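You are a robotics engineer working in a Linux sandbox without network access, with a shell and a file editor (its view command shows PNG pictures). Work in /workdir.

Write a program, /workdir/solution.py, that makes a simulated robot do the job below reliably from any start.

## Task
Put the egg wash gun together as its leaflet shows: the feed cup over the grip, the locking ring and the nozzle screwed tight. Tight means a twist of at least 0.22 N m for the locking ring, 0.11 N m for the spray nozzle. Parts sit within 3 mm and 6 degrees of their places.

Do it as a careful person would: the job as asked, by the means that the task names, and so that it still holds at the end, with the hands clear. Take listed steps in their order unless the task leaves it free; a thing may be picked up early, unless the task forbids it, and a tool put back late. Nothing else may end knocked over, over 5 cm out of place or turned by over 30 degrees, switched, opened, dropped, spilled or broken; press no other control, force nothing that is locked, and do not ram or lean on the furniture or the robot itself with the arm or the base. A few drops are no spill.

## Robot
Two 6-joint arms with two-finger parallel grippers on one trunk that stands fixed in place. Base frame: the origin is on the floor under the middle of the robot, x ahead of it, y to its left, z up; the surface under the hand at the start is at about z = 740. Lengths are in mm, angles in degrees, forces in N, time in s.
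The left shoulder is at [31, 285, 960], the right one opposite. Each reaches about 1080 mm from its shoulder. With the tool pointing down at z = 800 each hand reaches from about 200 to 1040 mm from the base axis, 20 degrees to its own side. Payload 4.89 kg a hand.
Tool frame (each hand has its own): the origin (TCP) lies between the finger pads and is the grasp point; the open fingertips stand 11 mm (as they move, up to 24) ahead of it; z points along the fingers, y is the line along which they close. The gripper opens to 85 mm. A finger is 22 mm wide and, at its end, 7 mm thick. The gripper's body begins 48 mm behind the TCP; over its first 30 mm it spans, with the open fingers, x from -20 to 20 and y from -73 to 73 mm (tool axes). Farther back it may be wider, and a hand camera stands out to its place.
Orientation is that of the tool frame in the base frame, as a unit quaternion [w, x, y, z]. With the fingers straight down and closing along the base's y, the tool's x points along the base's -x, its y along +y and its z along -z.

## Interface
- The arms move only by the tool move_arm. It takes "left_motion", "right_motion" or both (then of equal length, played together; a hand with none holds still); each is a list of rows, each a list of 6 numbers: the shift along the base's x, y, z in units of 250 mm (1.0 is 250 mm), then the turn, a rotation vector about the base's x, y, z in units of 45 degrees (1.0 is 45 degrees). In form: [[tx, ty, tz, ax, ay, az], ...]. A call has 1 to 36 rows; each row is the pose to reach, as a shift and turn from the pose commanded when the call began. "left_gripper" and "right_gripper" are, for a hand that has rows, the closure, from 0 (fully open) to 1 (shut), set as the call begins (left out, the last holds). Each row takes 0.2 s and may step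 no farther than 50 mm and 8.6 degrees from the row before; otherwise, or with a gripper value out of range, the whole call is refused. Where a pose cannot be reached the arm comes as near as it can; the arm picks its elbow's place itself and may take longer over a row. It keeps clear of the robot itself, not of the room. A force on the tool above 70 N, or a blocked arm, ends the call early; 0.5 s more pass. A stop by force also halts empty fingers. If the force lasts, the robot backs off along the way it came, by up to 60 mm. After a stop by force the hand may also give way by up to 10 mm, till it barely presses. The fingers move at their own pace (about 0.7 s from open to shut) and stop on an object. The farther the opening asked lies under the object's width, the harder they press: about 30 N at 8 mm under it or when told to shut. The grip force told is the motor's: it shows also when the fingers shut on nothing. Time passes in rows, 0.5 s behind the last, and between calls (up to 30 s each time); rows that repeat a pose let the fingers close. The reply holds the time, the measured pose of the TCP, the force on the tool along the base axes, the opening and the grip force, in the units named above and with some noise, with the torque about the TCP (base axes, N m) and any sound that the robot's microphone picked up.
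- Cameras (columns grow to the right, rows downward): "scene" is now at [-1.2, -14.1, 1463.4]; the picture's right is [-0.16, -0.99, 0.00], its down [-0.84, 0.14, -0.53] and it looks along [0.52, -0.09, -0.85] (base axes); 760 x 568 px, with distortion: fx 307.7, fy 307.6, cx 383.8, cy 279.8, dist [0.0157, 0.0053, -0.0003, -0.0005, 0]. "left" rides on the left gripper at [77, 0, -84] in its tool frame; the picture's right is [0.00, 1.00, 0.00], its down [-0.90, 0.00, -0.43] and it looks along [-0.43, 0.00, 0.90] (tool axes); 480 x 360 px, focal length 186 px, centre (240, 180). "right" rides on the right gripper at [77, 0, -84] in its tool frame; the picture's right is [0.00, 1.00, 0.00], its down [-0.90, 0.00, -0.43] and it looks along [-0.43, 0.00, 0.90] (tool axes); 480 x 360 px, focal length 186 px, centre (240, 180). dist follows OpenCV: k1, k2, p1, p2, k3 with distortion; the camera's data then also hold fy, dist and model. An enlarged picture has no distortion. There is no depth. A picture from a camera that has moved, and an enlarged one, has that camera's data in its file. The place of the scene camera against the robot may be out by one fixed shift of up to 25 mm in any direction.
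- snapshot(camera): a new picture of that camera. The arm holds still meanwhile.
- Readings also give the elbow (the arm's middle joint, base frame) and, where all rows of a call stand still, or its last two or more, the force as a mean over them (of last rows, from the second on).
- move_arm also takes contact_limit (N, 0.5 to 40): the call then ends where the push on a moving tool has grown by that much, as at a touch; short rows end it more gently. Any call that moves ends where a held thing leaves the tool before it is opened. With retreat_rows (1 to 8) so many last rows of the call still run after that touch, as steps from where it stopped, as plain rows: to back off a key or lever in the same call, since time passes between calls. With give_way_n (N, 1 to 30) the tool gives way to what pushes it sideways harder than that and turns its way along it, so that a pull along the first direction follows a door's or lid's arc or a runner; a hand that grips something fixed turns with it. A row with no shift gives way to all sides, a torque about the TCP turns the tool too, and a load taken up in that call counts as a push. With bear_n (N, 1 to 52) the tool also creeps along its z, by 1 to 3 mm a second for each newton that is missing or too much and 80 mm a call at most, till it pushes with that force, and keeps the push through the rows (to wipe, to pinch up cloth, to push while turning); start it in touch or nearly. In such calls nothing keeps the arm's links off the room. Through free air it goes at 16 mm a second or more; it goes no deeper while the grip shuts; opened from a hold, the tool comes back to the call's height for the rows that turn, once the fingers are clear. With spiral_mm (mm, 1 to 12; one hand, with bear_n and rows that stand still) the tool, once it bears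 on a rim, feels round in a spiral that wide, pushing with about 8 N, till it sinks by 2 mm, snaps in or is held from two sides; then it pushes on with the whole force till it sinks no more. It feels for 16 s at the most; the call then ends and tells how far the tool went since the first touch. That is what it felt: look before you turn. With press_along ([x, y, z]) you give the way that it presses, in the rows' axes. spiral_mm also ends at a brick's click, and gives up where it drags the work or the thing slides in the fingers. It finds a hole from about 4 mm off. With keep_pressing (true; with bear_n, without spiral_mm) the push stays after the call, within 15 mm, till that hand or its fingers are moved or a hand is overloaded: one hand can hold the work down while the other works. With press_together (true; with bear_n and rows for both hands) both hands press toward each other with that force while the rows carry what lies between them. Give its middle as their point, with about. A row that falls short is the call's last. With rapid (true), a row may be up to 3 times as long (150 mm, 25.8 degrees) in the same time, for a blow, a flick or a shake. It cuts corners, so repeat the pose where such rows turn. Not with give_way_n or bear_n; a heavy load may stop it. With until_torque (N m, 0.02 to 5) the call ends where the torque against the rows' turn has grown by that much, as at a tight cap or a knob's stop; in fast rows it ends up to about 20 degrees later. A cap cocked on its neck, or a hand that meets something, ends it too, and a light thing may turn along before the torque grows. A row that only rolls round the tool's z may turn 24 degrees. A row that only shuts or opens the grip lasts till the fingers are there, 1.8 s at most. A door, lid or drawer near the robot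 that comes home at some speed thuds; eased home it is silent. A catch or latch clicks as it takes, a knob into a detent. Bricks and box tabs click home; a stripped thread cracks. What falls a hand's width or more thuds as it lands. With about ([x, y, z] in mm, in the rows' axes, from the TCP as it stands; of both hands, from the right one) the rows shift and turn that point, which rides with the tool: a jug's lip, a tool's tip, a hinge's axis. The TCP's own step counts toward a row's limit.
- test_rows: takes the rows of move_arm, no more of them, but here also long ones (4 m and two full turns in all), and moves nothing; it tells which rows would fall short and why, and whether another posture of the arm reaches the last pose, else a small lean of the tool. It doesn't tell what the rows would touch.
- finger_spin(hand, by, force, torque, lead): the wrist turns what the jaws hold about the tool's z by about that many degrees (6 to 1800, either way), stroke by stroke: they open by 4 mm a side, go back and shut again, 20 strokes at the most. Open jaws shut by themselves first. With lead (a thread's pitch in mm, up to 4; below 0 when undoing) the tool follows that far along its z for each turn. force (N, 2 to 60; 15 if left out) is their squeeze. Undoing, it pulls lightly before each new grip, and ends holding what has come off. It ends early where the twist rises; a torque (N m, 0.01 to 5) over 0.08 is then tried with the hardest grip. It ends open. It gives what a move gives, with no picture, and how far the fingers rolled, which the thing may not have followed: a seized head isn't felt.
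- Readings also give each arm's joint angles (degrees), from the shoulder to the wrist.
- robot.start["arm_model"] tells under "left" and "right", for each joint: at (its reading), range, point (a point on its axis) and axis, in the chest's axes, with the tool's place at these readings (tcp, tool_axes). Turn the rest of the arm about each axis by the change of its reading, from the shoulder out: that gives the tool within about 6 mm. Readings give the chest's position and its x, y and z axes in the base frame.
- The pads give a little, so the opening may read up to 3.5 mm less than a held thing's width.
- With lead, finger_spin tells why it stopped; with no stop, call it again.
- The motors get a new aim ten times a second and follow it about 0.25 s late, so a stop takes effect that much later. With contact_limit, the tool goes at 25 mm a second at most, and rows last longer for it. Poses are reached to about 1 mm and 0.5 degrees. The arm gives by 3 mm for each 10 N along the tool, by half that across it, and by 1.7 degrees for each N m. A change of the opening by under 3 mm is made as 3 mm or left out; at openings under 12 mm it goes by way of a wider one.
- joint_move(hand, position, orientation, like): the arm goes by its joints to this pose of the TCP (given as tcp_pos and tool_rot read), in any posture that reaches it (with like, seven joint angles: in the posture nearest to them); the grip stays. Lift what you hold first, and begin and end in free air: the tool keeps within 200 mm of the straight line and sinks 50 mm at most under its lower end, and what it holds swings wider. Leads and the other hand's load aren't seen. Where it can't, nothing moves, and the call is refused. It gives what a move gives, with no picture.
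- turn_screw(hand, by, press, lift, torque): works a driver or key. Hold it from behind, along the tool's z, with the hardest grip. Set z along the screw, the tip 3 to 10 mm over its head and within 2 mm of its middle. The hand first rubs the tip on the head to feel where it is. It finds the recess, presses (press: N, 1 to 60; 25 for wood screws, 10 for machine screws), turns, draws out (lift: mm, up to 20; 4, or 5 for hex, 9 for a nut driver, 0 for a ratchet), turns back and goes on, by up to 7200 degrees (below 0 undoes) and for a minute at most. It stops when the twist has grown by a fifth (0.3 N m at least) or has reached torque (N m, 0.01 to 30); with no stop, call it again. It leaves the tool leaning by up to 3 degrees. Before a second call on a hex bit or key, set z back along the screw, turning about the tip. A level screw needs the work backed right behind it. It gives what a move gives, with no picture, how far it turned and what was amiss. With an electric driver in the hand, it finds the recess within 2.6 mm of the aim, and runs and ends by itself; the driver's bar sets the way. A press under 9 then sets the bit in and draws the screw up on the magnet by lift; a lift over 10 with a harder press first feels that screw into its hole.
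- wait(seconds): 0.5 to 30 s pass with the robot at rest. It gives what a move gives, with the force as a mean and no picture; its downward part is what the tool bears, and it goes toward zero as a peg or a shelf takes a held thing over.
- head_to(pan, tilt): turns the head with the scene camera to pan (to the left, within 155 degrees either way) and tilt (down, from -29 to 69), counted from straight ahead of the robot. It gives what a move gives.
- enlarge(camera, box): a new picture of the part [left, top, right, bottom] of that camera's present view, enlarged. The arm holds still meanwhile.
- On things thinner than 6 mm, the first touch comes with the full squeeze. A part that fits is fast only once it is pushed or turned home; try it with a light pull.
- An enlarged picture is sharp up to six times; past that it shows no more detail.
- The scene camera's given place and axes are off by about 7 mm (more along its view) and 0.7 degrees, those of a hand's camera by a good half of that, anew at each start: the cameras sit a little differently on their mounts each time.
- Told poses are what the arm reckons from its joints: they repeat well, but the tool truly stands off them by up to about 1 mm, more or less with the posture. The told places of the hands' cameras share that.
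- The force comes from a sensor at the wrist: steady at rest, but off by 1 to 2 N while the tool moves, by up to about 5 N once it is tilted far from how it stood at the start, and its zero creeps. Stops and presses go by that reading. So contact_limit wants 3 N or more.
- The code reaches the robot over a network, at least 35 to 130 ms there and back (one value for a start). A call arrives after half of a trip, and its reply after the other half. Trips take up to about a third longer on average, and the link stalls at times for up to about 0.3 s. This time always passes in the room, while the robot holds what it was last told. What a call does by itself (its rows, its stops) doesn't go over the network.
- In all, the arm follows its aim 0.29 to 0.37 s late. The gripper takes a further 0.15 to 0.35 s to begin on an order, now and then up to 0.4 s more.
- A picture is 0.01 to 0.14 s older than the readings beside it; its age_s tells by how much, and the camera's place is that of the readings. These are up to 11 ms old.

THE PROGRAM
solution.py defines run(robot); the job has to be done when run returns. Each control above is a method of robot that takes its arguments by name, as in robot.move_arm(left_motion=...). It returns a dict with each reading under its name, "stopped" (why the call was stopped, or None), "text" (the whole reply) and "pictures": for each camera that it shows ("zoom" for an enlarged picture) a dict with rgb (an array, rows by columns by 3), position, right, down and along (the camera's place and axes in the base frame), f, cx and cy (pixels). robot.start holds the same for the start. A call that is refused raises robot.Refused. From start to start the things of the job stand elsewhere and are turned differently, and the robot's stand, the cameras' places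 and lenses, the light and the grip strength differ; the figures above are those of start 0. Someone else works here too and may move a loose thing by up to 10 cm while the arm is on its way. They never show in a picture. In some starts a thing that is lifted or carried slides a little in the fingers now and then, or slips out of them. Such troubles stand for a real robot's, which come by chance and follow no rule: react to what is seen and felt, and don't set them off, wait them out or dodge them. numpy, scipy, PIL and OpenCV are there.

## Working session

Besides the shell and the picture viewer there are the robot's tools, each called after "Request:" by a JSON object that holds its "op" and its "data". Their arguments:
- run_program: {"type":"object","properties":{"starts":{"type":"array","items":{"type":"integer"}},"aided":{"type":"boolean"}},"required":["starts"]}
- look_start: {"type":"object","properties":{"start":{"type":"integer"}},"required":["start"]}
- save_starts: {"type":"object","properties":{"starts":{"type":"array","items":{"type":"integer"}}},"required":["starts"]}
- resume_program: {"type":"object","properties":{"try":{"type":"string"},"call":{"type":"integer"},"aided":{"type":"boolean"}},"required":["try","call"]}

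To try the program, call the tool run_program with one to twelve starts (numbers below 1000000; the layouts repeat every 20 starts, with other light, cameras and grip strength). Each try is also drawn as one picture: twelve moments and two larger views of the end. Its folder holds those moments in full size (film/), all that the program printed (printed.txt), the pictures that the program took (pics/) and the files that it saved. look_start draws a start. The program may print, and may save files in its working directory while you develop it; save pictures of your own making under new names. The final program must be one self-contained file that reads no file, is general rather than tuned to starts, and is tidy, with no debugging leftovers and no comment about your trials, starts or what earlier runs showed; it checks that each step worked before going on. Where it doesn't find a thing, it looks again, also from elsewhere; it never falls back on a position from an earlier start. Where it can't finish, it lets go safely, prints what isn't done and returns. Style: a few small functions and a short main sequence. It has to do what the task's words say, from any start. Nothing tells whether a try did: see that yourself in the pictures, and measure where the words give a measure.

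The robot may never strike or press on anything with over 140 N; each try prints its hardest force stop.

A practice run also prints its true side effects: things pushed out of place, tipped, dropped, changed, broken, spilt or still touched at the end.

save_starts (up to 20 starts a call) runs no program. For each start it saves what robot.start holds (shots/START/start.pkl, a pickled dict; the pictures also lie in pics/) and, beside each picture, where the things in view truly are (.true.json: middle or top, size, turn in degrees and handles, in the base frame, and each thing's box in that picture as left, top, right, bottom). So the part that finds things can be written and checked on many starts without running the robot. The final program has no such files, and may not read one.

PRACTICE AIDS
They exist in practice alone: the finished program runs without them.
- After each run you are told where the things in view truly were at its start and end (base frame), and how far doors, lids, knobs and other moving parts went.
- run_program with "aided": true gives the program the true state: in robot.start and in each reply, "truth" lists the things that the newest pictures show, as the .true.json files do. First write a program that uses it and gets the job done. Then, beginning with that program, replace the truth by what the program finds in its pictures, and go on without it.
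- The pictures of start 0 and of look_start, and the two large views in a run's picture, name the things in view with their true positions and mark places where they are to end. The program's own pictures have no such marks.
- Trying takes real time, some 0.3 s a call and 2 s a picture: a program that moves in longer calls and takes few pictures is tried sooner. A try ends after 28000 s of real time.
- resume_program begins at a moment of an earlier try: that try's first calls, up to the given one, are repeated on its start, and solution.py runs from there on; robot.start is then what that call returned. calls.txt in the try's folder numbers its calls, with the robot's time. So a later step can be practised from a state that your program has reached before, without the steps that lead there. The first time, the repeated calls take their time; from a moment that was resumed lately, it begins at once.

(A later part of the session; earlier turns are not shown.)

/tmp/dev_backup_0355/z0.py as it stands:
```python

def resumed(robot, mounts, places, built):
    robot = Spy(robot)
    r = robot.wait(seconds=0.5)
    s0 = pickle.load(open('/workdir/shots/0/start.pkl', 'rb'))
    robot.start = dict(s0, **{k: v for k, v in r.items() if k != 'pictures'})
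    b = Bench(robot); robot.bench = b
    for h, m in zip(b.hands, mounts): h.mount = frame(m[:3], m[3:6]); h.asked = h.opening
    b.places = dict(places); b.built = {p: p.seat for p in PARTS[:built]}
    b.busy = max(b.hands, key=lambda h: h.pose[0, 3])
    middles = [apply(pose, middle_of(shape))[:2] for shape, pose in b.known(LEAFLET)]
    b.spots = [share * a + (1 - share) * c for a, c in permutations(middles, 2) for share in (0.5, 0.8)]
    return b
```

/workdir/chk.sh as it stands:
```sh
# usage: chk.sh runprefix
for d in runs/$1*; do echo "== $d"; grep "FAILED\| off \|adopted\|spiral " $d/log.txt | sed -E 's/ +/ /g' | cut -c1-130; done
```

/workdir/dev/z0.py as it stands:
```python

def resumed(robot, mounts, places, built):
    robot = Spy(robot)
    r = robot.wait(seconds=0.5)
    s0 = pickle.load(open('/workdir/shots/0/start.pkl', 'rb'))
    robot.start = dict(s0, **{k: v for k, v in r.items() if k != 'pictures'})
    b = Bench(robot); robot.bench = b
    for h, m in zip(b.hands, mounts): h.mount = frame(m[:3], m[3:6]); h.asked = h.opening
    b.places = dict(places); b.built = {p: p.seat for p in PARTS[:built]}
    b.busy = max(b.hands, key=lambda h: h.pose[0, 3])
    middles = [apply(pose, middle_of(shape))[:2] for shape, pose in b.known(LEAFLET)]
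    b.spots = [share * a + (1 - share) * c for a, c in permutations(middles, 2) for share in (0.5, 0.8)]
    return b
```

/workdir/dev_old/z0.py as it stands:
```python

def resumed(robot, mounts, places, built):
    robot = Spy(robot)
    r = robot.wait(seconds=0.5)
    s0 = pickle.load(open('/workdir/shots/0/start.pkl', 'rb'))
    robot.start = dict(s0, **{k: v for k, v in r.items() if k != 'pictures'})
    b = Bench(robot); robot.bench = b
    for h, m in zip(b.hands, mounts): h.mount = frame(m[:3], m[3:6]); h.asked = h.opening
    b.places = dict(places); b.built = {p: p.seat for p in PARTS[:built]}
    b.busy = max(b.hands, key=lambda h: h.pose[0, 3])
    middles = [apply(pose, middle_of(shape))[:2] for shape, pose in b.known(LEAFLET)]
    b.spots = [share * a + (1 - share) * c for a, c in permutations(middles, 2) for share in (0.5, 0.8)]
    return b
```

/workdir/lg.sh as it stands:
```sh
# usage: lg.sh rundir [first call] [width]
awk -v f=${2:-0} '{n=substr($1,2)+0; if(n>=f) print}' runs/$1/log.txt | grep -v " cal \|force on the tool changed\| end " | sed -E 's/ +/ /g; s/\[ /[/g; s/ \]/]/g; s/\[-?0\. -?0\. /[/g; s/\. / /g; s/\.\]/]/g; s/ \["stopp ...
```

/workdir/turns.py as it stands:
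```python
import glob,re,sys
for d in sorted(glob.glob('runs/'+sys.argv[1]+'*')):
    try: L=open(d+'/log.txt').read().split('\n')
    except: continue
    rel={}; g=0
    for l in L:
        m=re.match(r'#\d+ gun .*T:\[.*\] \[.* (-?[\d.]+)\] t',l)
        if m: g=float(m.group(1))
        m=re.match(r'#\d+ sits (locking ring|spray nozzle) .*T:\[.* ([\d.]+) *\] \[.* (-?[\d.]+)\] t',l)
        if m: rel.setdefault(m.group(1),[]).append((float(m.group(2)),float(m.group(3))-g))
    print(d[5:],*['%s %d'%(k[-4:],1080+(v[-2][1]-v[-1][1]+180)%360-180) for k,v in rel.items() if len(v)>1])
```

Request:
{"op": "run_program", "data": {"starts": [181,182,183,184,185,186,187,188,189,190,191,192], "aided": true}}

```text
start 181: the program ran to its end; ended at 1177 s after 329 calls; force stops 0; side effects: none; picture: runs/070_start181/film.png
truly, at the start (base frame, mm): spray gun body middle [521.0, -51.0, 786.0], turned 10.0 degrees; gun piston middle [354.0, 16.0, 766.0], turned -113.0 degrees; piston spring middle [613.0, 77.0, 750.0], turned 24.0 degrees; pump barrel middle [564.0, 165.0, 776.0], turned 26.0 degrees; feed cup middle [429.0, -250.0, 765.0], turned 10.0 degrees; swirl valve middle [378.0, 216.0, 748.0], turned -27.0 degrees; locking ring middle [413.0, 108.0, 751.0], turned -115.0 degrees; spray nozzle middle [533.0, 105.0, 754.0], turned 22.0 degrees; cube tin middle [615.0, -510.0, 767.0], turned -90.0 degrees; leaflet middle [788.0, -8.0, 873.0], turned -86.0 degrees; cube tin middle [715.0, -510.0, 767.0], turned -90.0 degrees; cube tin middle [615.0, -602.0, 767.0], turned -90.0 degrees; cube tin middle [715.0, -602.0, 767.0], turned -90.0 degrees
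truly, at the end (base frame, mm): spray gun body middle [516.0, -45.0, 786.0], turned 16.0 degrees; piston spring middle [459.0, -62.0, 821.0], turned 57.0 degrees; pump barrel middle [459.0, -62.0, 853.0], turned -43.0 degrees; feed cup middle [501.0, -49.0, 863.0], turned 17.0 degrees; locking ring middle [458.0, -62.0, 830.0], turned -126.0 degrees; spray nozzle middle [459.0, -62.0, 896.0], turned 154.0 degrees; frozen plain dough roll middle [595.0, -725.0, 764.0], turned -90.0 degrees; cube tin middle [615.0, -602.0, 767.0], turned -90.0 degrees

start 182: the program ran to its end; ended at 1069 s after 312 calls; force stops 0; side effects: none; picture: runs/070_start182/film.png
truly, at the start (base frame, mm): spray gun body middle [620.0, -38.0, 786.0], turned -61.0 degrees; gun piston middle [725.0, -99.0, 766.0], turned -100.0 degrees; piston spring middle [492.0, -165.0, 750.0], turned -62.0 degrees; pump barrel middle [582.0, 145.0, 776.0], turned 70.0 degrees; feed cup middle [684.0, -242.0, 765.0], turned 96.0 degrees; swirl valve middle [541.0, -182.0, 748.0], turned -82.0 degrees; locking ring middle [472.0, -58.0, 751.0], turned -146.0 degrees; spray nozzle middle [673.0, 179.0, 754.0], turned 160.0 degrees; cube tin middle [715.0, -610.0, 767.0], turned -90.0 degrees; leaflet middle [888.0, 2.0, 873.0], turned -96.0 degrees; cube tin middle [815.0, -610.0, 767.0], turned -90.0 degrees; cube tin middle [715.0, -702.0, 767.0], turned -90.0 degrees
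truly, at the end (base frame, mm): spray gun body middle [621.0, -38.0, 786.0], turned -62.0 degrees; gun piston middle [592.0, 15.0, 832.0], turned -86.0 degrees; piston spring middle [593.0, 15.0, 821.0], turned -46.0 degrees; pump barrel middle [592.0, 15.0, 853.0], turned 59.0 degrees; feed cup middle [613.0, -24.0, 863.0], turned -61.0 degrees; swirl valve middle [592.0, 15.0, 893.0], turned -70.0 degrees; locking ring middle [592.0, 15.0, 830.0], turned -166.0 degrees; spray nozzle middle [592.0, 15.0, 896.0], turned -86.0 degrees

start 183: the program ran to its end; ended at 1063 s after 301 calls; force stops 0; side effects: none; picture: runs/070_start183/film.png
truly, at the start (base frame, mm): spray gun body middle [577.0, -196.0, 786.0], turned 152.0 degrees; gun piston middle [606.0, 102.0, 766.0], turned 6.0 degrees; piston spring middle [625.0, 167.0, 750.0], turned -180.0 degrees; pump barrel middle [640.0, -19.0, 776.0], turned -37.0 degrees; feed cup middle [398.0, -183.0, 765.0], turned -63.0 degrees; swirl valve middle [571.0, 133.0, 748.0], turned -91.0 degrees; locking ring middle [501.0, 24.0, 751.0], turned -29.0 degrees; spray nozzle middle [381.0, -334.0, 754.0], turned 85.0 degrees; cube tin middle [665.0, -610.0, 767.0], turned -90.0 degrees; leaflet middle [823.0, -156.0, 873.0], turned -84.0 degrees; cube tin middle [765.0, -610.0, 767.0], turned -90.0 degrees; cube tin middle [665.0, -702.0, 767.0], turned -90.0 degrees; cube tin middle [765.0, -702.0, 767.0], turned -90.0 degrees
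truly, at the end (base frame, mm): spray gun body middle [576.0, -209.0, 786.0], turned 159.0 degrees; gun piston middle [632.0, -230.0, 832.0], turned 44.0 degrees; piston spring middle [631.0, -229.0, 821.0], turned 150.0 degrees; pump barrel middle [632.0, -230.0, 853.0], turned -81.0 degrees; feed cup middle [590.0, -214.0, 863.0], turned 159.0 degrees; swirl valve middle [632.0, -230.0, 893.0], turned -110.0 degrees; locking ring middle [632.0, -230.0, 830.0], turned -63.0 degrees; spray nozzle middle [632.0, -230.0, 896.0], turned -173.0 degrees

start 184: the program ran to its end; ended at 1084 s after 318 calls; force stops 0; side effects: none; picture: runs/070_start184/film.png
truly, at the start (base frame, mm): spray gun body middle [509.0, 61.0, 786.0], turned 86.0 degrees; gun piston middle [436.0, 22.0, 766.0], turned -30.0 degrees; piston spring middle [442.0, -44.0, 750.0], turned -173.0 degrees; pump barrel middle [395.0, 152.0, 776.0], turned -59.0 degrees; feed cup middle [463.0, -160.0, 765.0], turned -7.0 degrees; swirl valve middle [304.0, 50.0, 748.0], turned -100.0 degrees; locking ring middle [586.0, 257.0, 751.0], turned -31.0 degrees; spray nozzle middle [609.0, 174.0, 754.0], turned 17.0 degrees; leaflet middle [791.0, 23.0, 873.0], turned -96.0 degrees
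truly, at the end (base frame, mm): spray gun body middle [509.0, 62.0, 786.0], turned 85.0 degrees; gun piston middle [504.0, 2.0, 832.0], turned -64.0 degrees; piston spring middle [504.0, 2.0, 821.0], turned 178.0 degrees; pump barrel middle [505.0, 2.0, 853.0], turned -34.0 degrees; feed cup middle [507.0, 46.0, 863.0], turned 86.0 degrees; locking ring middle [504.0, 2.0, 830.0], turned -50.0 degrees; spray nozzle middle [505.0, 2.0, 896.0], turned 119.0 degrees; frozen plain dough roll middle [595.0, -725.0, 764.0], turned -90.0 degrees; cube tin middle [615.0, -602.0, 767.0], turned -90.0 degrees

start 185: the program ran to its end; ended at 1208 s after 354 calls; force stops 0; side effects: none; picture: runs/070_start185/film.png
truly, at the start (base frame, mm): spray gun body middle [688.0, -20.0, 786.0], turned -50.0 degrees; gun piston middle [537.0, -19.0, 766.0], turned 180.0 degrees; piston spring middle [432.0, -16.0, 750.0], turned 115.0 degrees; pump barrel middle [515.0, 34.0, 776.0], turned -179.0 degrees; feed cup middle [592.0, -148.0, 765.0], turned 22.0 degrees; swirl valve middle [458.0, 275.0, 748.0], turned 127.0 degrees; locking ring middle [415.0, 100.0, 751.0], turned 104.0 degrees; spray nozzle middle [475.0, 235.0, 754.0], turned 51.0 degrees; leaflet middle [713.0, 263.0, 873.0], turned -39.0 degrees; cube tin middle [1043.0, -244.0, 767.0], turned -45.0 degrees
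truly, at the end (base frame, mm): spray gun body middle [681.0, -27.0, 786.0], turned -60.0 degrees; gun piston middle [652.0, 25.0, 832.0], turned 179.0 degrees; piston spring middle [652.0, 25.0, 821.0], turned 95.0 degrees; pump barrel middle [651.0, 25.0, 853.0], turned 180.0 degrees; feed cup middle [673.0, -14.0, 863.0], turned -60.0 degrees; swirl valve middle [652.0, 25.0, 893.0], turned 140.0 degrees; locking ring middle [651.0, 25.0, 830.0], turned 89.0 degrees; spray nozzle middle [651.0, 25.0, 896.0], turned 164.0 degrees

start 186: the program crashed; ended at 695 s after 233 calls; force stops 0; side effects: gun cup is still touched; picture: runs/070_start186/film.png
truly, at the start (base frame, mm): spray gun body middle [421.0, 9.0, 786.0], turned 121.0 degrees; gun piston middle [269.0, -67.0, 766.0], turned 163.0 degrees; piston spring middle [304.0, 10.0, 750.0], turned -32.0 degrees; pump barrel middle [478.0, 222.0, 776.0], turned -142.0 degrees; feed cup middle [405.0, -314.0, 765.0], turned 82.0 degrees; swirl valve middle [312.0, 158.0, 748.0], turned 94.0 degrees; locking ring middle [549.0, 112.0, 751.0], turned -104.0 degrees; spray nozzle middle [513.0, -222.0, 754.0], turned -123.0 degrees; cube tin middle [565.0, -560.0, 767.0], turned -90.0 degrees; cube tin middle [665.0, -560.0, 767.0], turned -90.0 degrees; leaflet middle [750.0, 9.0, 873.0], turned -103.0 degrees; cube tin middle [565.0, -652.0, 767.0], turned -90.0 degrees
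truly, at the end (base frame, mm): spray gun body middle [431.0, 14.0, 786.0], turned 107.0 degrees; piston spring middle [449.0, -43.0, 821.0], turned -47.0 degrees; pump barrel middle [448.0, -43.0, 853.0], turned 168.0 degrees; feed cup middle [435.0, -1.0, 863.0], turned 108.0 degrees; swirl valve middle [312.0, 158.0, 748.0], turned 94.0 degrees; locking ring middle [448.0, -43.0, 831.0], turned -163.0 degrees; spray nozzle middle [513.0, -222.0, 754.0], turned -123.0 degrees; leaflet middle [750.0, 9.0, 873.0], turned -103.0 degrees
Traceback (most recent call last):
  File "solution.py", line 1286, in run
    fasten(bench, part)
    ~~~~~~^^^^^^^^^^^^^
  File "solution.py", line 1271, in fasten
    attempt(lambda again: mount(bench, part, again), 10, lambda: recover(bench))
    ~~~~~~~^^^^^^^^^^^^^^^^^^^^^^^^^^^^^^^^^^^^^^^^^^^^^^^^^^^^^^^^^^^^^^^^^^^^^
  File "solution.py", line 672, in attempt
    return step(count > 1)
  File "solution.py", line 1271, in <lambda>
    attempt(lambda again: mount(bench, part, again), 10, lambda: recover(bench))
                          ~~~~~^^^^^^^^^^^^^^^^^^^^
  File "solution.py", line 1256, in mount
    put_on(bench, move)
    ~~~~~~^^^^^^^^^^^^^
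  File "solution.py", line 1141, in put_on
    if insert(bench, hand, yaw + offset):
       ~~~~~~^^^^^^^^^^^^^^^^^^^^^^^^^^^
  File "solution.py", line 1132, in insert
    note("spiral", excess(), LAST[0][hand.name + "_ft_force"], hand.pose @ hand.held, truth(part))  # dev
                             ~~~~~~~^^^^^^^^^^^^^^^^^^^^^^^^^
KeyError: 'right_ft_force'

start 187: the program ran to its end; ended at 1165 s after 348 calls; force stops 0; side effects: none; picture: runs/070_start187/film.png
truly, at the start (base frame, mm): spray gun body middle [563.0, -122.0, 786.0], turned -103.0 degrees; gun piston middle [572.0, 136.0, 766.0], turned 24.0 degrees; piston spring middle [658.0, 134.0, 750.0], turned -137.0 degrees; pump barrel middle [369.0, -10.0, 776.0], turned 123.0 degrees; feed cup middle [406.0, -219.0, 765.0], turned 72.0 degrees; swirl valve middle [456.0, -55.0, 748.0], turned 98.0 degrees; locking ring middle [411.0, 92.0, 751.0], turned 36.0 degrees; spray nozzle middle [505.0, 97.0, 754.0], turned 61.0 degrees; leaflet middle [797.0, 11.0, 873.0], turned -92.0 degrees
truly, at the end (base frame, mm): spray gun body middle [556.0, -121.0, 786.0], turned -115.0 degrees; gun piston middle [580.0, -67.0, 832.0], turned -2.0 degrees; piston spring middle [580.0, -67.0, 821.0], turned -158.0 degrees; pump barrel middle [581.0, -67.0, 853.0], turned 126.0 degrees; feed cup middle [562.0, -107.0, 863.0], turned -114.0 degrees; swirl valve middle [580.0, -67.0, 893.0], turned 101.0 degrees; locking ring middle [581.0, -67.0, 830.0], turned 10.0 degrees; spray nozzle middle [581.0, -67.0, 896.0], turned 128.0 degrees; cube tin middle [615.0, -610.0, 767.0], turned -90.0 degrees; cube tin middle [615.0, -702.0, 767.0], turned -90.0 degrees

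start 188: the program ran to its end; ended at 1115 s after 319 calls; force stops 0; side effects: none; picture: runs/070_start188/film.png
truly, at the start (base frame, mm): spray gun body middle [576.0, -19.0, 786.0], turned 59.0 degrees; gun piston middle [402.0, 96.0, 766.0], turned 16.0 degrees; piston spring middle [448.0, 102.0, 750.0], turned -178.0 degrees; pump barrel middle [455.0, 157.0, 776.0], turned 168.0 degrees; feed cup middle [410.0, -107.0, 765.0], turned -28.0 degrees; swirl valve middle [476.0, -186.0, 748.0], turned -169.0 degrees; locking ring middle [695.0, 248.0, 751.0], turned -74.0 degrees; spray nozzle middle [607.0, 139.0, 754.0], turned -176.0 degrees; leaflet middle [810.0, -81.0, 873.0], turned -102.0 degrees
truly, at the end (base frame, mm): spray gun body middle [580.0, -26.0, 786.0], turned 53.0 degrees; gun piston middle [544.0, -74.0, 832.0], turned -9.0 degrees; piston spring middle [544.0, -74.0, 821.0], turned 131.0 degrees; pump barrel middle [544.0, -73.0, 853.0], turned 173.0 degrees; feed cup middle [571.0, -38.0, 863.0], turned 53.0 degrees; locking ring middle [544.0, -73.0, 830.0], turned -130.0 degrees; spray nozzle middle [544.0, -73.0, 896.0], turned 24.0 degrees

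start 189: the program crashed; ended at 728 s after 241 calls; force stops 0; side effects: gun cup is still touched; picture: runs/070_start189/film.png
truly, at the start (base frame, mm): spray gun body middle [549.0, 19.0, 786.0], turned -97.0 degrees; gun piston middle [361.0, 158.0, 766.0], turned 119.0 degrees; piston spring middle [461.0, 63.0, 750.0], turned -14.0 degrees; pump barrel middle [369.0, 104.0, 776.0], turned 99.0 degrees; feed cup middle [390.0, -250.0, 765.0], turned 13.0 degrees; swirl valve middle [446.0, 5.0, 748.0], turned 42.0 degrees; locking ring middle [412.0, -115.0, 751.0], turned 75.0 degrees; spray nozzle middle [544.0, 170.0, 754.0], turned -142.0 degrees; leaflet middle [795.0, -49.0, 873.0], turned -103.0 degrees
truly, at the end (base frame, mm): spray gun body middle [535.0, 23.0, 786.0], turned -109.0 degrees; piston spring middle [556.0, 80.0, 821.0], turned -38.0 degrees; pump barrel middle [555.0, 80.0, 853.0], turned 131.0 degrees; feed cup middle [541.0, 37.0, 863.0], turned -109.0 degrees; swirl valve middle [446.0, 5.0, 748.0], turned 42.0 degrees; locking ring middle [555.0, 79.0, 830.0], turned 63.0 degrees; spray nozzle middle [544.0, 170.0, 754.0], turned -142.0 degrees; leaflet middle [795.0, -49.0, 873.0], turned -103.0 degrees
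Traceback (most recent call last):
  File "solution.py", line 1286, in run
    fasten(bench, part)
    ~~~~~~^^^^^^^^^^^^^
  File "solution.py", line 1271, in fasten
    attempt(lambda again: mount(bench, part, again), 10, lambda: recover(bench))
    ~~~~~~~^^^^^^^^^^^^^^^^^^^^^^^^^^^^^^^^^^^^^^^^^^^^^^^^^^^^^^^^^^^^^^^^^^^^^
  File "solution.py", line 672, in attempt
    return step(count > 1)
  File "solution.py", line 1271, in <lambda>
    attempt(lambda again: mount(bench, part, again), 10, lambda: recover(bench))
                          ~~~~~^^^^^^^^^^^^^^^^^^^^
  File "solution.py", line 1256, in mount
    put_on(bench, move)
    ~~~~~~^^^^^^^^^^^^^
  File "solution.py", line 1141, in put_on
    if insert(bench, hand, yaw + offset):
       ~~~~~~^^^^^^^^^^^^^^^^^^^^^^^^^^^
  File "solution.py", line 1132, in insert
    note("spiral", excess(), LAST[0][hand.name + "_ft_force"], hand.pose @ hand.held, truth(part))  # dev
                             ~~~~~~~^^^^^^^^^^^^^^^^^^^^^^^^^
KeyError: 'right_ft_force'

start 190: the program ran to its end; ended at 1379 s after 403 calls; force stops 0; side effects: none; picture: runs/070_start190/film.png
truly, at the start (base frame, mm): spray gun body middle [485.0, -15.0, 786.0], turned -90.0 degrees; gun piston middle [272.0, 24.0, 766.0], turned -37.0 degrees; piston spring middle [580.0, 25.0, 750.0], turned 35.0 degrees; pump barrel middle [366.0, 208.0, 776.0], turned 119.0 degrees; feed cup middle [502.0, -182.0, 765.0], turned -156.0 degrees; swirl valve middle [612.0, 211.0, 748.0], turned 136.0 degrees; locking ring middle [370.0, 123.0, 751.0], turned 52.0 degrees; spray nozzle middle [392.0, 26.0, 754.0], turned -72.0 degrees; leaflet middle [748.0, 4.0, 873.0], turned -93.0 degrees; cube tin middle [565.0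, -560.0, 767.0], turned -90.0 degrees; cube tin middle [665.0, -560.0, 767.0], turned -90.0 degrees
truly, at the end (base frame, mm): spray gun body middle [470.0, 100.0, 786.0], turned 104.0 degrees; gun piston middle [485.0, 42.0, 832.0], turned 172.0 degrees; piston spring middle [485.0, 41.0, 821.0], turned -174.0 degrees; pump barrel middle [485.0, 42.0, 853.0], turned -15.0 degrees; feed cup middle [473.0, 85.0, 863.0], turned 105.0 degrees; locking ring middle [485.0, 42.0, 830.0], turned -134.0 degrees; spray nozzle middle [485.0, 42.0, 896.0], turned -139.0 degrees; cube tin middle [565.0, -652.0, 767.0], turned -90.0 degrees; cube tin middle [565.0, -560.0, 767.0], turned -90.0 degrees; frozen plain dough roll middle [545.0, -775.0, 764.0], turned -90.0 degrees

start 191: the program ran to its end; ended at 1379 s after 420 calls; force stops 0; side effects: none; picture: runs/070_start191/film.png
truly, at the start (base frame, mm): spray gun body middle [488.0, 150.0, 786.0], turned 178.0 degrees; gun piston middle [385.0, 231.0, 766.0], turned 142.0 degrees; piston spring middle [438.0, 9.0, 750.0], turned -141.0 degrees; pump barrel middle [474.0, 318.0, 776.0], turned 80.0 degrees; feed cup middle [375.0, -190.0, 765.0], turned 82.0 degrees; swirl valve middle [492.0, 17.0, 748.0], turned 113.0 degrees; locking ring middle [536.0, 292.0, 751.0], turned -93.0 degrees; spray nozzle middle [448.0, 79.0, 754.0], turned -175.0 degrees; leaflet middle [792.0, 8.0, 873.0], turned -84.0 degrees
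truly, at the end (base frame, mm): spray gun body middle [485.0, 158.0, 786.0], turned 170.0 degrees; pump barrel middle [544.0, 148.0, 853.0], turned 50.0 degrees; feed cup middle [500.0, 155.0, 863.0], turned 170.0 degrees; swirl valve middle [544.0, 148.0, 893.0], turned 133.0 degrees; locking ring middle [544.0, 148.0, 830.0], turned -136.0 degrees; spray nozzle middle [544.0, 148.0, 896.0], turned -29.0 degrees; frozen plain dough roll middle [595.0, -725.0, 764.0], turned -90.0 degrees; cube tin middle [615.0, -602.0, 767.0], turned -90.0 degrees

start 192: the program ran to its end; ended at 1281 s after 377 calls; force stops 0; side effects: none; picture: runs/070_start192/film.png
truly, at the start (base frame, mm): spray gun body middle [557.0, -135.0, 786.0], turned -106.0 degrees; gun piston middle [551.0, 21.0, 766.0], turned 114.0 degrees; piston spring middle [387.0, 106.0, 750.0], turned 104.0 degrees; pump barrel middle [379.0, -7.0, 776.0], turned 92.0 degrees; feed cup middle [539.0, -338.0, 765.0], turned -61.0 degrees; swirl valve middle [445.0, -143.0, 748.0], turned 154.0 degrees; locking ring middle [499.0, 115.0, 751.0], turned 124.0 degrees; spray nozzle middle [441.0, 252.0, 754.0], turned -3.0 degrees; cube tin middle [665.0, -560.0, 767.0], turned -90.0 degrees; leaflet middle [822.0, -10.0, 873.0], turned -107.0 degrees; cube tin middle [765.0, -560.0, 767.0], turned -90.0 degrees; cube tin middle [665.0, -652.0, 767.0], turned -90.0 degrees
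truly, at the end (base frame, mm): spray gun body middle [574.0, -135.0, 786.0], turned -94.0 degrees; gun piston middle [579.0, -76.0, 832.0], turned 69.0 degrees; piston spring middle [578.0, -76.0, 821.0], turned 123.0 degrees; pump barrel middle [579.0, -76.0, 853.0], turned 86.0 degrees; feed cup middle [576.0, -120.0, 863.0], turned -94.0 degrees; swirl valve middle [579.0, -75.0, 893.0], turned -168.0 degrees; locking ring middle [579.0, -76.0, 830.0], turned 107.0 degrees; spray nozzle middle [579.0, -76.0, 896.0], turned 88.0 degrees
```

```bash
cd /workdir; sed -i 's/note("spiral", excess(), LAST\[0\]\[hand.name + "_ft_force"\], /note("spiral", excess(), /' dev/p5_job.py; python3 turns.py 070; sh chk.sh 070; sh lg.sh 070_start190 100 190
```

```text
070_start181 ring 1094 zzle 1080
070_start182 ring 1099 zzle 1078
070_start183 ring 1094 zzle 1081
070_start184 ring 1094 zzle 1078
070_start185 ring 1094 zzle 1080
070_start186 ring 1096
070_start187 ring 1097 zzle 1077
070_start188 ring 1097 zzle 1077
070_start189 ring 1093
070_start190 ring 1100 zzle 1078
070_start191 ring 1098 zzle 1079
070_start192 ring 1093 zzle 1134
== runs/070_start181
#152 off right [461.7 -62.4 860.2] [-37.69 175.54 0.72] [462.9 -60.9 871.1] [-38.87 175.64 0.18] roll -2.33 3
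#152 spiral -2.60 [0.3, 1.7, 7.1] [461.64 -62.05 803.6 ] [ 0.6 -0.26 9.31] T:[461. -63. 806.] [ 0. 0. -87.] t1
#154 off right [461.4 -62.5 927.1] [-38.82 175.41 0. ] [461.6 -62.5 930.2] [-37.69 175.54 0.72] roll -2.85 8
#199 spiral -0.60 [-0.2, 0.4, 1.1] [460.67 -62.48 815.9 ] [ -0.23 0.43 -48.28] T:[461. -62. 817.] [ 0. 0. -49.] t0
#250 adopted
#256 adopted
#260 adopted
#311 adopted
== runs/070_start182
#232 adopted
#238 adopted
#242 adopted
== runs/070_start183
#126 adopted
#221 adopted
#227 adopted
#231 adopted
#265 off right [ 633.1 -229.6 912.8] [ -8.08 179.36 -0.18] [ 631.7 -225.2 917.5] [ -6.11 179.67 -0.18] roll -2.14 3
#265 spiral -2.40 [-2.3, 0.6, 7.3] [ 632.76 -229.7 881.9 ] [ -0.23 -0.37 -24.86] T:[ 632. -230. 884.] [ -0. -0. -110.] t4
#284 adopted
== runs/070_start184
#185 spiral -0.30 [1.1, 0.2, 1.3] [505.56 0.67 816.2 ] [-0.74 0.02 86.66] T:[505. 2. 817.] [ 0. 0. -34.] t0
#235 adopted
#241 adopted
#245 adopted
== runs/070_start185
#237 adopted
#242 adopted
#246 adopted
#287 FAILED the spray nozzle was no longer there
== runs/070_start186
#171 spiral 0.21 [-0.7, -0.5, 1.8] [453.83 -43.41 816.71] [ 0.38 -0.38 1.79] T:[452. -43. 816.] [ -0. -0. -178.] t2
#221 adopted
#227 adopted
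#231 adopted
#232 off right [428.1 19.8 871.5] [ 143.62 -105. 3.2 ] [426.4 20.1 892.4] [ 149.51 -100.03 -0.72] roll 75.90 3
#233 adopted
== runs/070_start187
#229 adopted
#235 adopted
#239 adopted
#249 off right [581.2 -68.4 882.7] [ 96.28 -150.86 1.07] [575.2 -64.8 882.9] [-96.65 151.44 0.18] roll 42.95 3
#251 off right [581.9 -70.4 949.9] [ 96.34 -150.95 1.97] [580.9 -67.4 952.1] [ 96.28 -150.86 1.07] roll 42.96 8
#263 FAILED the fingers did not close on the swirl valve
== runs/070_start188
#142 off left [543.6 -71.2 860.7] [ 47.86 172.8 -1.61] [545.3 -71.1 871.1] [ 46.3 173.35 1.08] roll 4.54 3
#142 spiral -1.48 [0.0, 1.7, 8.6] [544.02 -72.38 804.72] [ -1.32 -0.38 -31.31] T:[544. -72. 806.] [ 0. 0. -2.] t1
#144 off left [542.7 -71.1 927.3] [ 47.15 173. -1.61] [543.6 -71.1 930.8] [ 47.86 172.8 -1.61] roll 3.00 8
#163 adopted
#208 adopted
#241 adopted
#246 adopted
#250 adopted
== runs/070_start189
#142 adopted
#173 spiral -0.69 [-0.5, 0.7, -0.3] [556.14 79.1 815.81] [-0.65 0.4 82.71] T:[556. 79. 816.] [ 0. 0. 143.] t1
#229 adopted
#235 adopted
#239 adopted
#241 adopted
== runs/070_start190
#172 off left [486.3 44.2 882.8] [ -0. -179.54 -0.9 ] [485.4 45.1 896.7] [ -0.54 -179.42 -0.72] roll 27.45 3
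#172 spiral 0.20 [1.3, 6.7, 6.7] [486.14 44.86 816.7 ] [ 0.45 0.06 30.18] T:[486. 44. 817.] [ 0. 0. 150.] t0
#174 off left [485.2 42.5 949.8] [ -0. -179.54 -0.9 ] [486.2 44.2 952.8] [ -0. -179.54 -0.9 ] roll 27.91 8
#230 adopted
#237 adopted
#241 adopted
#284 FAILED the spray nozzle was no longer there
== runs/070_start191
#169 spiral 0.13 [0.3, -0.5, 0.0] [547.97 148.8 816.63] [-0.29 1.47 -1.56] T:[548. 149. 817.] [ 0. 0. 58.] t0
#219 adopted
#225 adopted
#229 adopted
#265 spiral 0.11 [-2.1, -3.0, 0.9] [545.81 149.83 884.41] [-0.33 0.9 19.58] T:[545. 150. 885.] [ 0. 0. 132.] t2
#281 FAILED stopped in row 5 (right hand): the held thing left the tool; the commanded pose is now the measured one
== runs/070_start192
#133 spiral -0.50 [0.9, 0.4, 1.7] [574.33 -78.01 805.7 ] [ 0.03 0.1 -60.64] T:[572. -78. 806.] [ 0. 0. 58.] t0
#176 FAILED stopped in row 14 (right hand): the held thing left the tool; the commanded pose is now the measured one
#295 adopted
#300 adopted
#304 adopted
#336 spiral -0.09 [2.0, -2.7, 0.1] [573.76 -78.16 884.21] [-0.95 0.15 29.52] T:[574. -77. 884.] [ -0. -0. -176.] t1
#361 adopted
#362 spiral 1.88 [-6.6, 6.3, 1.0] [579.86 -76.19 884.88] [ 0.09 0.01 -53.78] T:[580. -76. 883.] [ 0. 0. 131.] t0
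#100 confirm feed cup 0.65 [542.8 -164.6 739.5] [-155.9] T:[542.8 -163.8] [-156] t0
#100 candidate swirl valve 0.54 0.00
#104 confirm swirl valve 0.78 [611.6 210.7] [0] T:[612 211] [136] t0
#104 candidate spray nozzle 0.50 90.0
#111 guess 90 -72 0.60 0.64 0.59
#111 guess 90 -72 0.60 0.64 0.59
#111 guess 90 -72 0.60 0.64 0.58
#111 guess 90 109 0.46 0.46 0.32
#111 guess 90 108 0.45 0.48 0.32
#111 guess 90 18 0.18 0.43 0.37
#111 guess 90 -165 0.31 0.40 0.30
#111 guess 90 18 0.41 0.39 0.31
#111 confirm spray nozzle 0.61 [387.1 43.4 753.8] [55.6 76.9 -55.6] T:[386.4 43.1 754] [55.8 76.8 -55.8] t90
#111 pick piston 245.6 left tilt 0 roll -1 width 8 put tilt 0 roll -2
#115 hover piston 0.80 [272.3 23.9] [0] T:[272 24] [-37] t0
#118 gripped 8.1 42.6 [0.21 -0.19 0.71]
#120 load piston 0.70 8.1 [-0.12 0.27 1.2] x0.4 t-0.4 exp [272.0 24.2 751.1] [0] T:[272 24 751] [-37] t0
#123 gun 0.59 [484.9 45.3] [-90.4] T:[485 45] [-90] t0
#125 load piston 0.73 8.1 [-0.16 0.32 1.0] x0.3 t-0.0 exp [485.5 45.0 866.9] [0.25 -0.08 14.7] T:[485 45 867] [-22] t0
#128 down stopped in row 9 (left hand): the force -0.50 T:[485 46 806] [-22] t0
#132 gun 0.59 [484.8 45.4] [-90.2] T:[485 45] [-90] t0
#132 sits piston 0.68 -0.06 [484.9 45.7 806.1] [-90.2] T:[485 45 806] [-22] t0
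#132 pick spring 236.7 left tilt 0 roll 40 width 14.4 put tilt 0 roll -3
#136 hover spring 0.77 [579.4 25.6] [0] T:[580 25] [35] t0
#139 gripped 14.7 22.9 [-0.03 0.46 0.42]
#141 load spring 0.69 14.7 [0.16 0.03 -0.37] x0.1 t-0.8 exp [578.9 26.0 751.3] [-0] T:[579 26 751] [35] t0
#144 gun 0.58 [484.8 45.3] [-90.3] T:[485 45] [-90] t0
#146 load spring 0.71 14.7 [0.44 -0.25 -0.6] x0.1 t-1.0 exp [485.4 45.0 893.5] [0.03 0.07 -45.2] T:[486 45 893] [-10] t0
#149 down None -6.3 T:[485 46 826] [-10] t0
#153 gun 0.57 [484.7 45.2] [-90.2] T:[485 45] [-90] t0
#153 sits spring 0.75 -1.3 [485.2 45.7 809.2] [-90.2] T:[485 46 811] [-9] t0
#153 pick pump barrel 245.2 left tilt 0 roll -17 width 18 put tilt 0 roll 27
#157 hover pump barrel 0.70 [365.8 208.6] [-0.67] T:[366 208] [119] t0
#160 gripped 18.0 40.6 [0.01 0.11 0.54]
#162 load pump barrel 0.56 18.0 [0.23 -0.09 0.1] x0.3 t-0.2 exp [365.7 209.0 752] [-0.67] T:[366 209 752] [119] t0
#165 gun 0.59 [485.1 45.1] [-90.1] T:[485 45] [-90] t0
#167 load pump barrel 0.61 18.0 [-0.11 -0.22 0.19] x0.2 t-0.1 exp [485.4 45.2 894] [-0.2 -0.12 29.8] T:[485 45 894] [150] t1
#170 down stopped in row 9 (left hand): the force 14.1 T:[486 45 831] [150] t1
#171 load pump barrel 0.60 18.0 [0.92] x0.4 t-0.0 exp [485.1 45.6 830.6] [0.37 0.21 29.8] T:[486 45 831] [150] t1
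#172 move_arm None ['the left tool went since the first touch: [1.1, -0.8, -0.2]']
#172 off left [486.3 44.2 882.8] [-0 -179.5 -0.9] [485.4 45.1 896.7] [-0.54 -179.4 -0.72] roll 27.4 3
#172 spiral 0.20 [1.3, 6.7, 6.7] [486.1 44.8 816.7] [0.45 0.06 30.1] T:[486 44 817] [150] t0
#174 off left [485.2 42.5 949.8] [-0 -179.5 -0.9] [486.2 44.2 952.8] [-0 -179.5 -0.9] roll 27.9 8
#176 gun 0.54 [486.5 44.9] [-90.3] T:[486.0 44.9] [-91] t0
#176 sits pump barrel 0.69 -0.25 [486.6 44.8 816.2] [-90.1] T:[486 44 817] [150] t0
#176 pick locking ring 246.4 left tilt 0 roll -4 width 49.8 put tilt 0 roll -3
#180 hover locking ring 0.79 [370.4 123.3] [0] T:[370 123] [52] t0
#183 gripped 49.2 34.5 [-0.26 -0.41 0.41]
#185 load locking ring 0.68 49.2 [-0.19 0.06 0.06] x0.1 t-0.4 exp [370.1 123.1 751.8] [-0] T:[370 123 752] [52] t0
#188 gun 0.59 [486.2 45.1] [-90.3] T:[486.0 44.9] [-91] t0
#190 load locking ring 0.70 49.2 [-0.1 0.26 -0.51] x0.5 t-0.4 exp [485.9 44.8 923.5] [0.11 -0.03 -0.47] T:[486 45 923] [51] t0
#193 down stopped in row 16 (left hand): the force -0.00 T:[486 45 826] [51] t0
#198 gun 0.53 [486.2 45.1] [-90.4] T:[486.0 44.9] [-91] t0
#198 sits locking ring 0.73 -0.07 [486.1 45.2 825.6] [-90.4] T:[486 45 826] [51] t0
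#203 finger_spin None ['fingers rolled: 900.0', 'strokes: 7']
#203 spin 0.70
#204 finger_spin the twist at the wrist rose to the torque asked for ['fingers rolled: 331.0', 'strokes: 7', 'stopped: the twist at the wrist rose to the torque asked for']
#204 spin 4.3
#205 finger_spin the twist at the wrist rose to the torque asked for ['fingers rolled: 0.0', 'strokes: 2', 'stopped: the twist at the wrist rose to the torque asked for']
#205 spin -1.6
#209 gun 0.45 [484.4 41.8] [-77.3] T:[483.5 41.7] [104] t0
#209 sits locking ring 0.74 0.25 [484.3 41.8 819.7] [-77.3] T:[484 41 820] [-134] t0
#214 confirm gun 0.36 [484.2 41.3] [-76.8] T:[483.5 41.7] [104] t0
#216 candidate gun 0.56 0.00
#219 confirm gun 0.59 [484.6 41.7] [104.4] T:[483.5 41.7] [104] t0
#219 pick feed cup 238.1 right tilt 0 roll -168 width 49 put tilt 0 roll 64
#225 hover feed cup 0.63 [542.4 -164.7 739.5] [-156.3] T:[542.8 -163.8] [-156] t0
#228 gripped 49.2 42.0 [0.35 0.2 0.27]
#230 load feed cup 0.62 49.2 [-0.02 0.23 -0.03] x0.2 t0.6 exp [542.5 -165.2 751.7] [-156.3] T:[543.1 -165.5 752] [-157] t0
#230 adopted
#235 gun 0.59 [484.4 41.5] [104.3] T:[483.5 41.7] [104] t0
#237 load feed cup 0.60 49.2 [-0.17 -1.0 -0.05] x1.0 t0.1 exp [483.6 42.0 923.6] [0.16 -0.04 104.1] T:[483.8 40.6 924] [104] t1
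#237 adopted
#240 down stopped in row 14 (right hand): the forc 0.80 T:[484.8 41.6 840] [104] t0
#241 load feed cup 0.62 49.2 [-0.11 -0.18 0.28] x0.2 t-0.1 exp [484.3 41.5 839.8] [-0.07 0.17 104.2] T:[484.8 41.6 840] [104] t0
#241 adopted
#245 gun 0.49 [484.4 41.4] [104.7] T:[483.5 41.7] [104] t0
#250 move_arm stopped in row 3 (right hand): it sank and bears again, or is held from two sides; the commanded pose is now the measured one ['the right tool went since the first touch: [0.2,
#250 pressed 30.0 [0.37 -0.53 -0.86] T:[484.5 40.8 840] [105] t0
#254 gun 0.48 [484.3 41.3] [104.8] T:[484.5 41.7] [104] t0
#254 sits feed cup 0.59 -2.0 [484.6 41.3 837.4] [106.4] T:[483.5 41.8 835] [105] t3
#254 pick swirl valve 247.2 left tilt 0 roll -7 width 12.8 put tilt 0 roll -2
#260 hover swirl valve 0.78 [611.7 210.7] [0] T:[612 211] [136] t0
#263 gripped 12.9 32.8 [0.25 0.62 -0.32]
#265 load swirl valve 0.70 12.9 [-0.09 0.16 -0.38] x0.3 t-0.2 exp [612.1 211.2 752.1] [0] T:[612 211 752] [137] t1
#268 gun 0.57 [484.3 41.7] [105.5] T:[484.5 41.7] [104] t0
#270 load swirl valve 0.70 12.9 [0.26 0.11 -0.28] x0.2 t-0.3 exp [484.3 41.6 924.2] [0.09 0.11 -14.8] T:[484 42 924] [122] t1
#273 down stopped in row 5 (left hand): the force -0.40 T:[484 42 884] [122] t0
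#277 gun 0.49 [484.3 41.9] [106.4] T:[484.5 41.7] [104] t0
#277 sits swirl valve 0.67 -0.81 [484.2 41.8 883.4] [106.4] T:[484 42 884] [122] t0
#277 pick spray nozzle 230.6 right tilt 0 roll -21 width 35.8 put tilt 0 roll 2
#284 hover spray nozzle 0.14 [384.7 39.0 753.8] [58.0 75.7 -58.0] T:[584.1 238.0 754] [105.3 36.2 -105.3] t90
#284 FAILED the spray nozzle was no longer there
#290 confirm gun 0.52 [484.4 41.8] [104.0] T:[484.5 41.7] [104] t0
#300 guess 90 -72 0.10 0.46 0.09
#300 guess 90 114 0.10 0.41 0.11
#300 guess 90 -96 0.08 0.41 0.11
#300 guess 90 10 0.16 0.20 0.39
#300 guess 90 84 0.09 0.42 0.16
#300 guess 90 -173 0.11 0.23 0.21
#300 guess 90 -160 0.15 0.16 0.25
#300 guess 90 -28 0.12 0.20 0.14
#300 confirm spray nozzle 0.25 [411.4 39.1 753.8] [-5.8 89.8 5.8] T:[584.1 238.0 754] [105.3 36.2 -105.3] t90
#302 candidate spray nozzle 0.30 90.0
#313 guess 90 -97 0.21 0.15 0.50
#313 guess 90 89 0.08 0.10 0.37
#313 guess 90 84 0.08 0.09 0.47
#313 guess 90 0 0.39 0.13 0.25
#313 guess 90 -86 0.16 0.13 0.32
#313 guess 90 175 0.29 0.11 0.16
#313 guess 90 174 0.21 0.15 0.24
#313 guess 90 1 0.38 0.14 0.25
#313 confirm spray nozzle 0.29 [197.2 -119.6 753.8] [76.3 64.4 -76.3] T:[584.1 238.0 754] [105.3 36.2 -105.3] t90
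#313 candidate spray nozzle 0.21 90.0
#324 guess 90 110 0.15 0.10 0.31
#324 guess 90 -77 0.15 0.14 0.31
#324 guess 90 14 0.19 0.17 0.23
#324 guess 90 -165 0.14 0.17 0.22
#324 guess 90 17 0.14 0.21 0.18
#324 guess 90 149 0.12 0.17 0.19
#324 guess 90 175 0.18 0.11 0.13
#324 guess 90 5 0.17 0.13 0.15
#324 confirm spray nozzle 0.20 [504.8 4.0 753.8] [57.7 75.9 -57.7] T:[584.1 238.0 754] [105.3 36.2 -105.3] t90
#359 candidate spray nozzle 0.60 90.0
#370 guess 90 -52 0.56 0.58 0.59
#370 guess 90 -52 0.56 0.58 0.59
#370 guess 90 -52 0.56 0.58 0.55
#370 guess 90 43 0.28 0.48 0.27
#370 guess 90 37 0.17 0.31 0.46
#370 guess 90 127 0.42 0.40 0.32
#370 guess 90 -140 0.29 0.26 0.45
#370 guess 90 -149 0.28 0.26 0.38
#370 confirm spray nozzle 0.58 [559.0 241.3 753.8] [39.4 83.5 -39.4] T:[584.1 238.0 754] [105.3 36.2 -105.3] t90
#370 pick spray nozzle 201.1 left tilt 30 roll -32 width 27.8 put tilt 60 roll -16
#375 hover spray nozzle 0.61 [559.3 241.4 753.8] [40.1 83.3 -40.1] T:[584.1 238.0 754] [105.3 36.2 -105.3] t90
#378 gripped 27.9 34.9 [-0.02 0.12 0.21]
#380 load spray nozzle 0.58 27.9 [0.54 0.1 -0.23] x0.6 t-0.3 exp [559.0 241.6 765.2] [40.1 83.3 -40.1] T:[584.9 238.3 765] [104.7 37.0 -104.7] t90
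#383 gun 0.58 [484.3 42.0] [105.2] T:[484.5 41.7] [104] t0
#385 load spray nozzle 0.78 27.9 [-1.2 1.5 0.27] x0.4 t-2.2 exp [484.0 41.7 936.0] [0 0.05 -44.7] T:[484 42 937] [-140] t0
#388 down stopped in row 8 (left hand): the force -1.0 T:[485 42 883] [-140] t0
#392 gun 0.50 [485.2 42.2] [106.3] T:[485.5 42.0] [105] t0
#392 sits spray nozzle 0.59 -0.76 [485.1 42.3 882.2] [106.3] T:[485 42 883] [-140] t0
#396 finger_spin None ['fingers rolled: 900.0', 'strokes: 7']
#396 spin -0.20
#397 finger_spin the twist at the wrist rose to the torque asked for ['fingers rolled: 176.0', 'strokes: 4', 'stopped: the twist at the wrist rose to the torque asked for']
#397 spin -8.9
#398 finger_spin None ['fingers rolled: 8.0', 'strokes: 1']
#398 spin -17.0
#401 gun 0.50 [484.8 42.3] [106.3] T:[484.5 41.7] [104] t0
#401 sits spray nozzle 0.57 -1.0 [484.8 42.4 877.4] [106.3] T:[485 42 878] [-139] t0
```

```bash
cd /workdir; cat res.py; sed -n 198,210p runs/070_start190/calls.txt | cut -c1-220; grep -h "fingers rolled" runs/0[67]*/log.txt | sed -E 's/.*fingers rolled: ([0-9.]+).*strokes: ([0-9]+).*/\1 \2/' | sort -n | uniq -c | awk '{printf "%s:%s/%s  ", $1,$2,$3}'; ls dev/*.py | head -0; grep -l "until_torque" dev/*.py dev_old/* 2>/dev/null
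```

```text
# usage: res.py rundir call built  -> appends a run() that goes on from that call
import sys,re,ast
d,call,built=sys.argv[1],int(sys.argv[2]),int(sys.argv[3])
nums=lambda s:[float(x) for x in re.findall(r'-?\d+\.?\d*',s)]
mounts=[];places={}
for l in open(f'runs/{d}/log.txt'):
    n=int(l.split()[0][1:])
    if n>call: break
    if ' mount [' in l: mounts.append(nums(l[l.index('['):])[:6])
    m=re.match(r'#\d+ (?:confirm )?([a-z ]+) (0\.\d+) (\[.*?\]) (\[.*?\])',l)
    if m and (' confirm ' in l or m[1]=='gun') and float(m[2])>0.37: places[m[1]]=(nums(m[3]),nums(m[4]))
src=f'''
def run(robot):
    T={{t.name:t for t in PARTS+(GUN,LEAFLET)}}
    b=resumed(robot,{mounts[-2:]},{{T[k]:frame(*v) for k,v in {places}.items() if T[k] not in PARTS[:{built}]}},{built})
    {sys.argv[4] if len(sys.argv)>4 else "assemble(b)"}
'''
open('solution.py','a').write(open('dev/z0.py').read()+src)
198 489.4 s enlarge
199 495.2 s move_arm
200 497.2 s move_arm
201 498.9 s move_arm
202 502.4 s move_arm
203 571.7 s finger_spin
204 624.5 s finger_spin
205 638.5 s finger_spin
206 640.9 s move_arm
207 642.8 s move_arm
208 644.5 s move_arm
209 644.6 s enlarge
210 654.5 s move_arm
43:0.0/2  8:8.0/1  2:8.0/2  4:12.0/1  3:12.0/2  1:151.0/4  1:152.0/4  1:169.0/4  4:170.0/4  5:171.0/4  4:172.0/4  15:173.0/4  7:174.0/4  5:175.0/4  2:176.0/4  2:177.0/4  1:178.0/4  1:195.0/4  4:200.0/4  1:201.0/4  2:206.0/4  1:225.0/4  1:232.0/4  1:251.0/4  1:331.0/7  7:870.0/6  53:900.0/7  
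```

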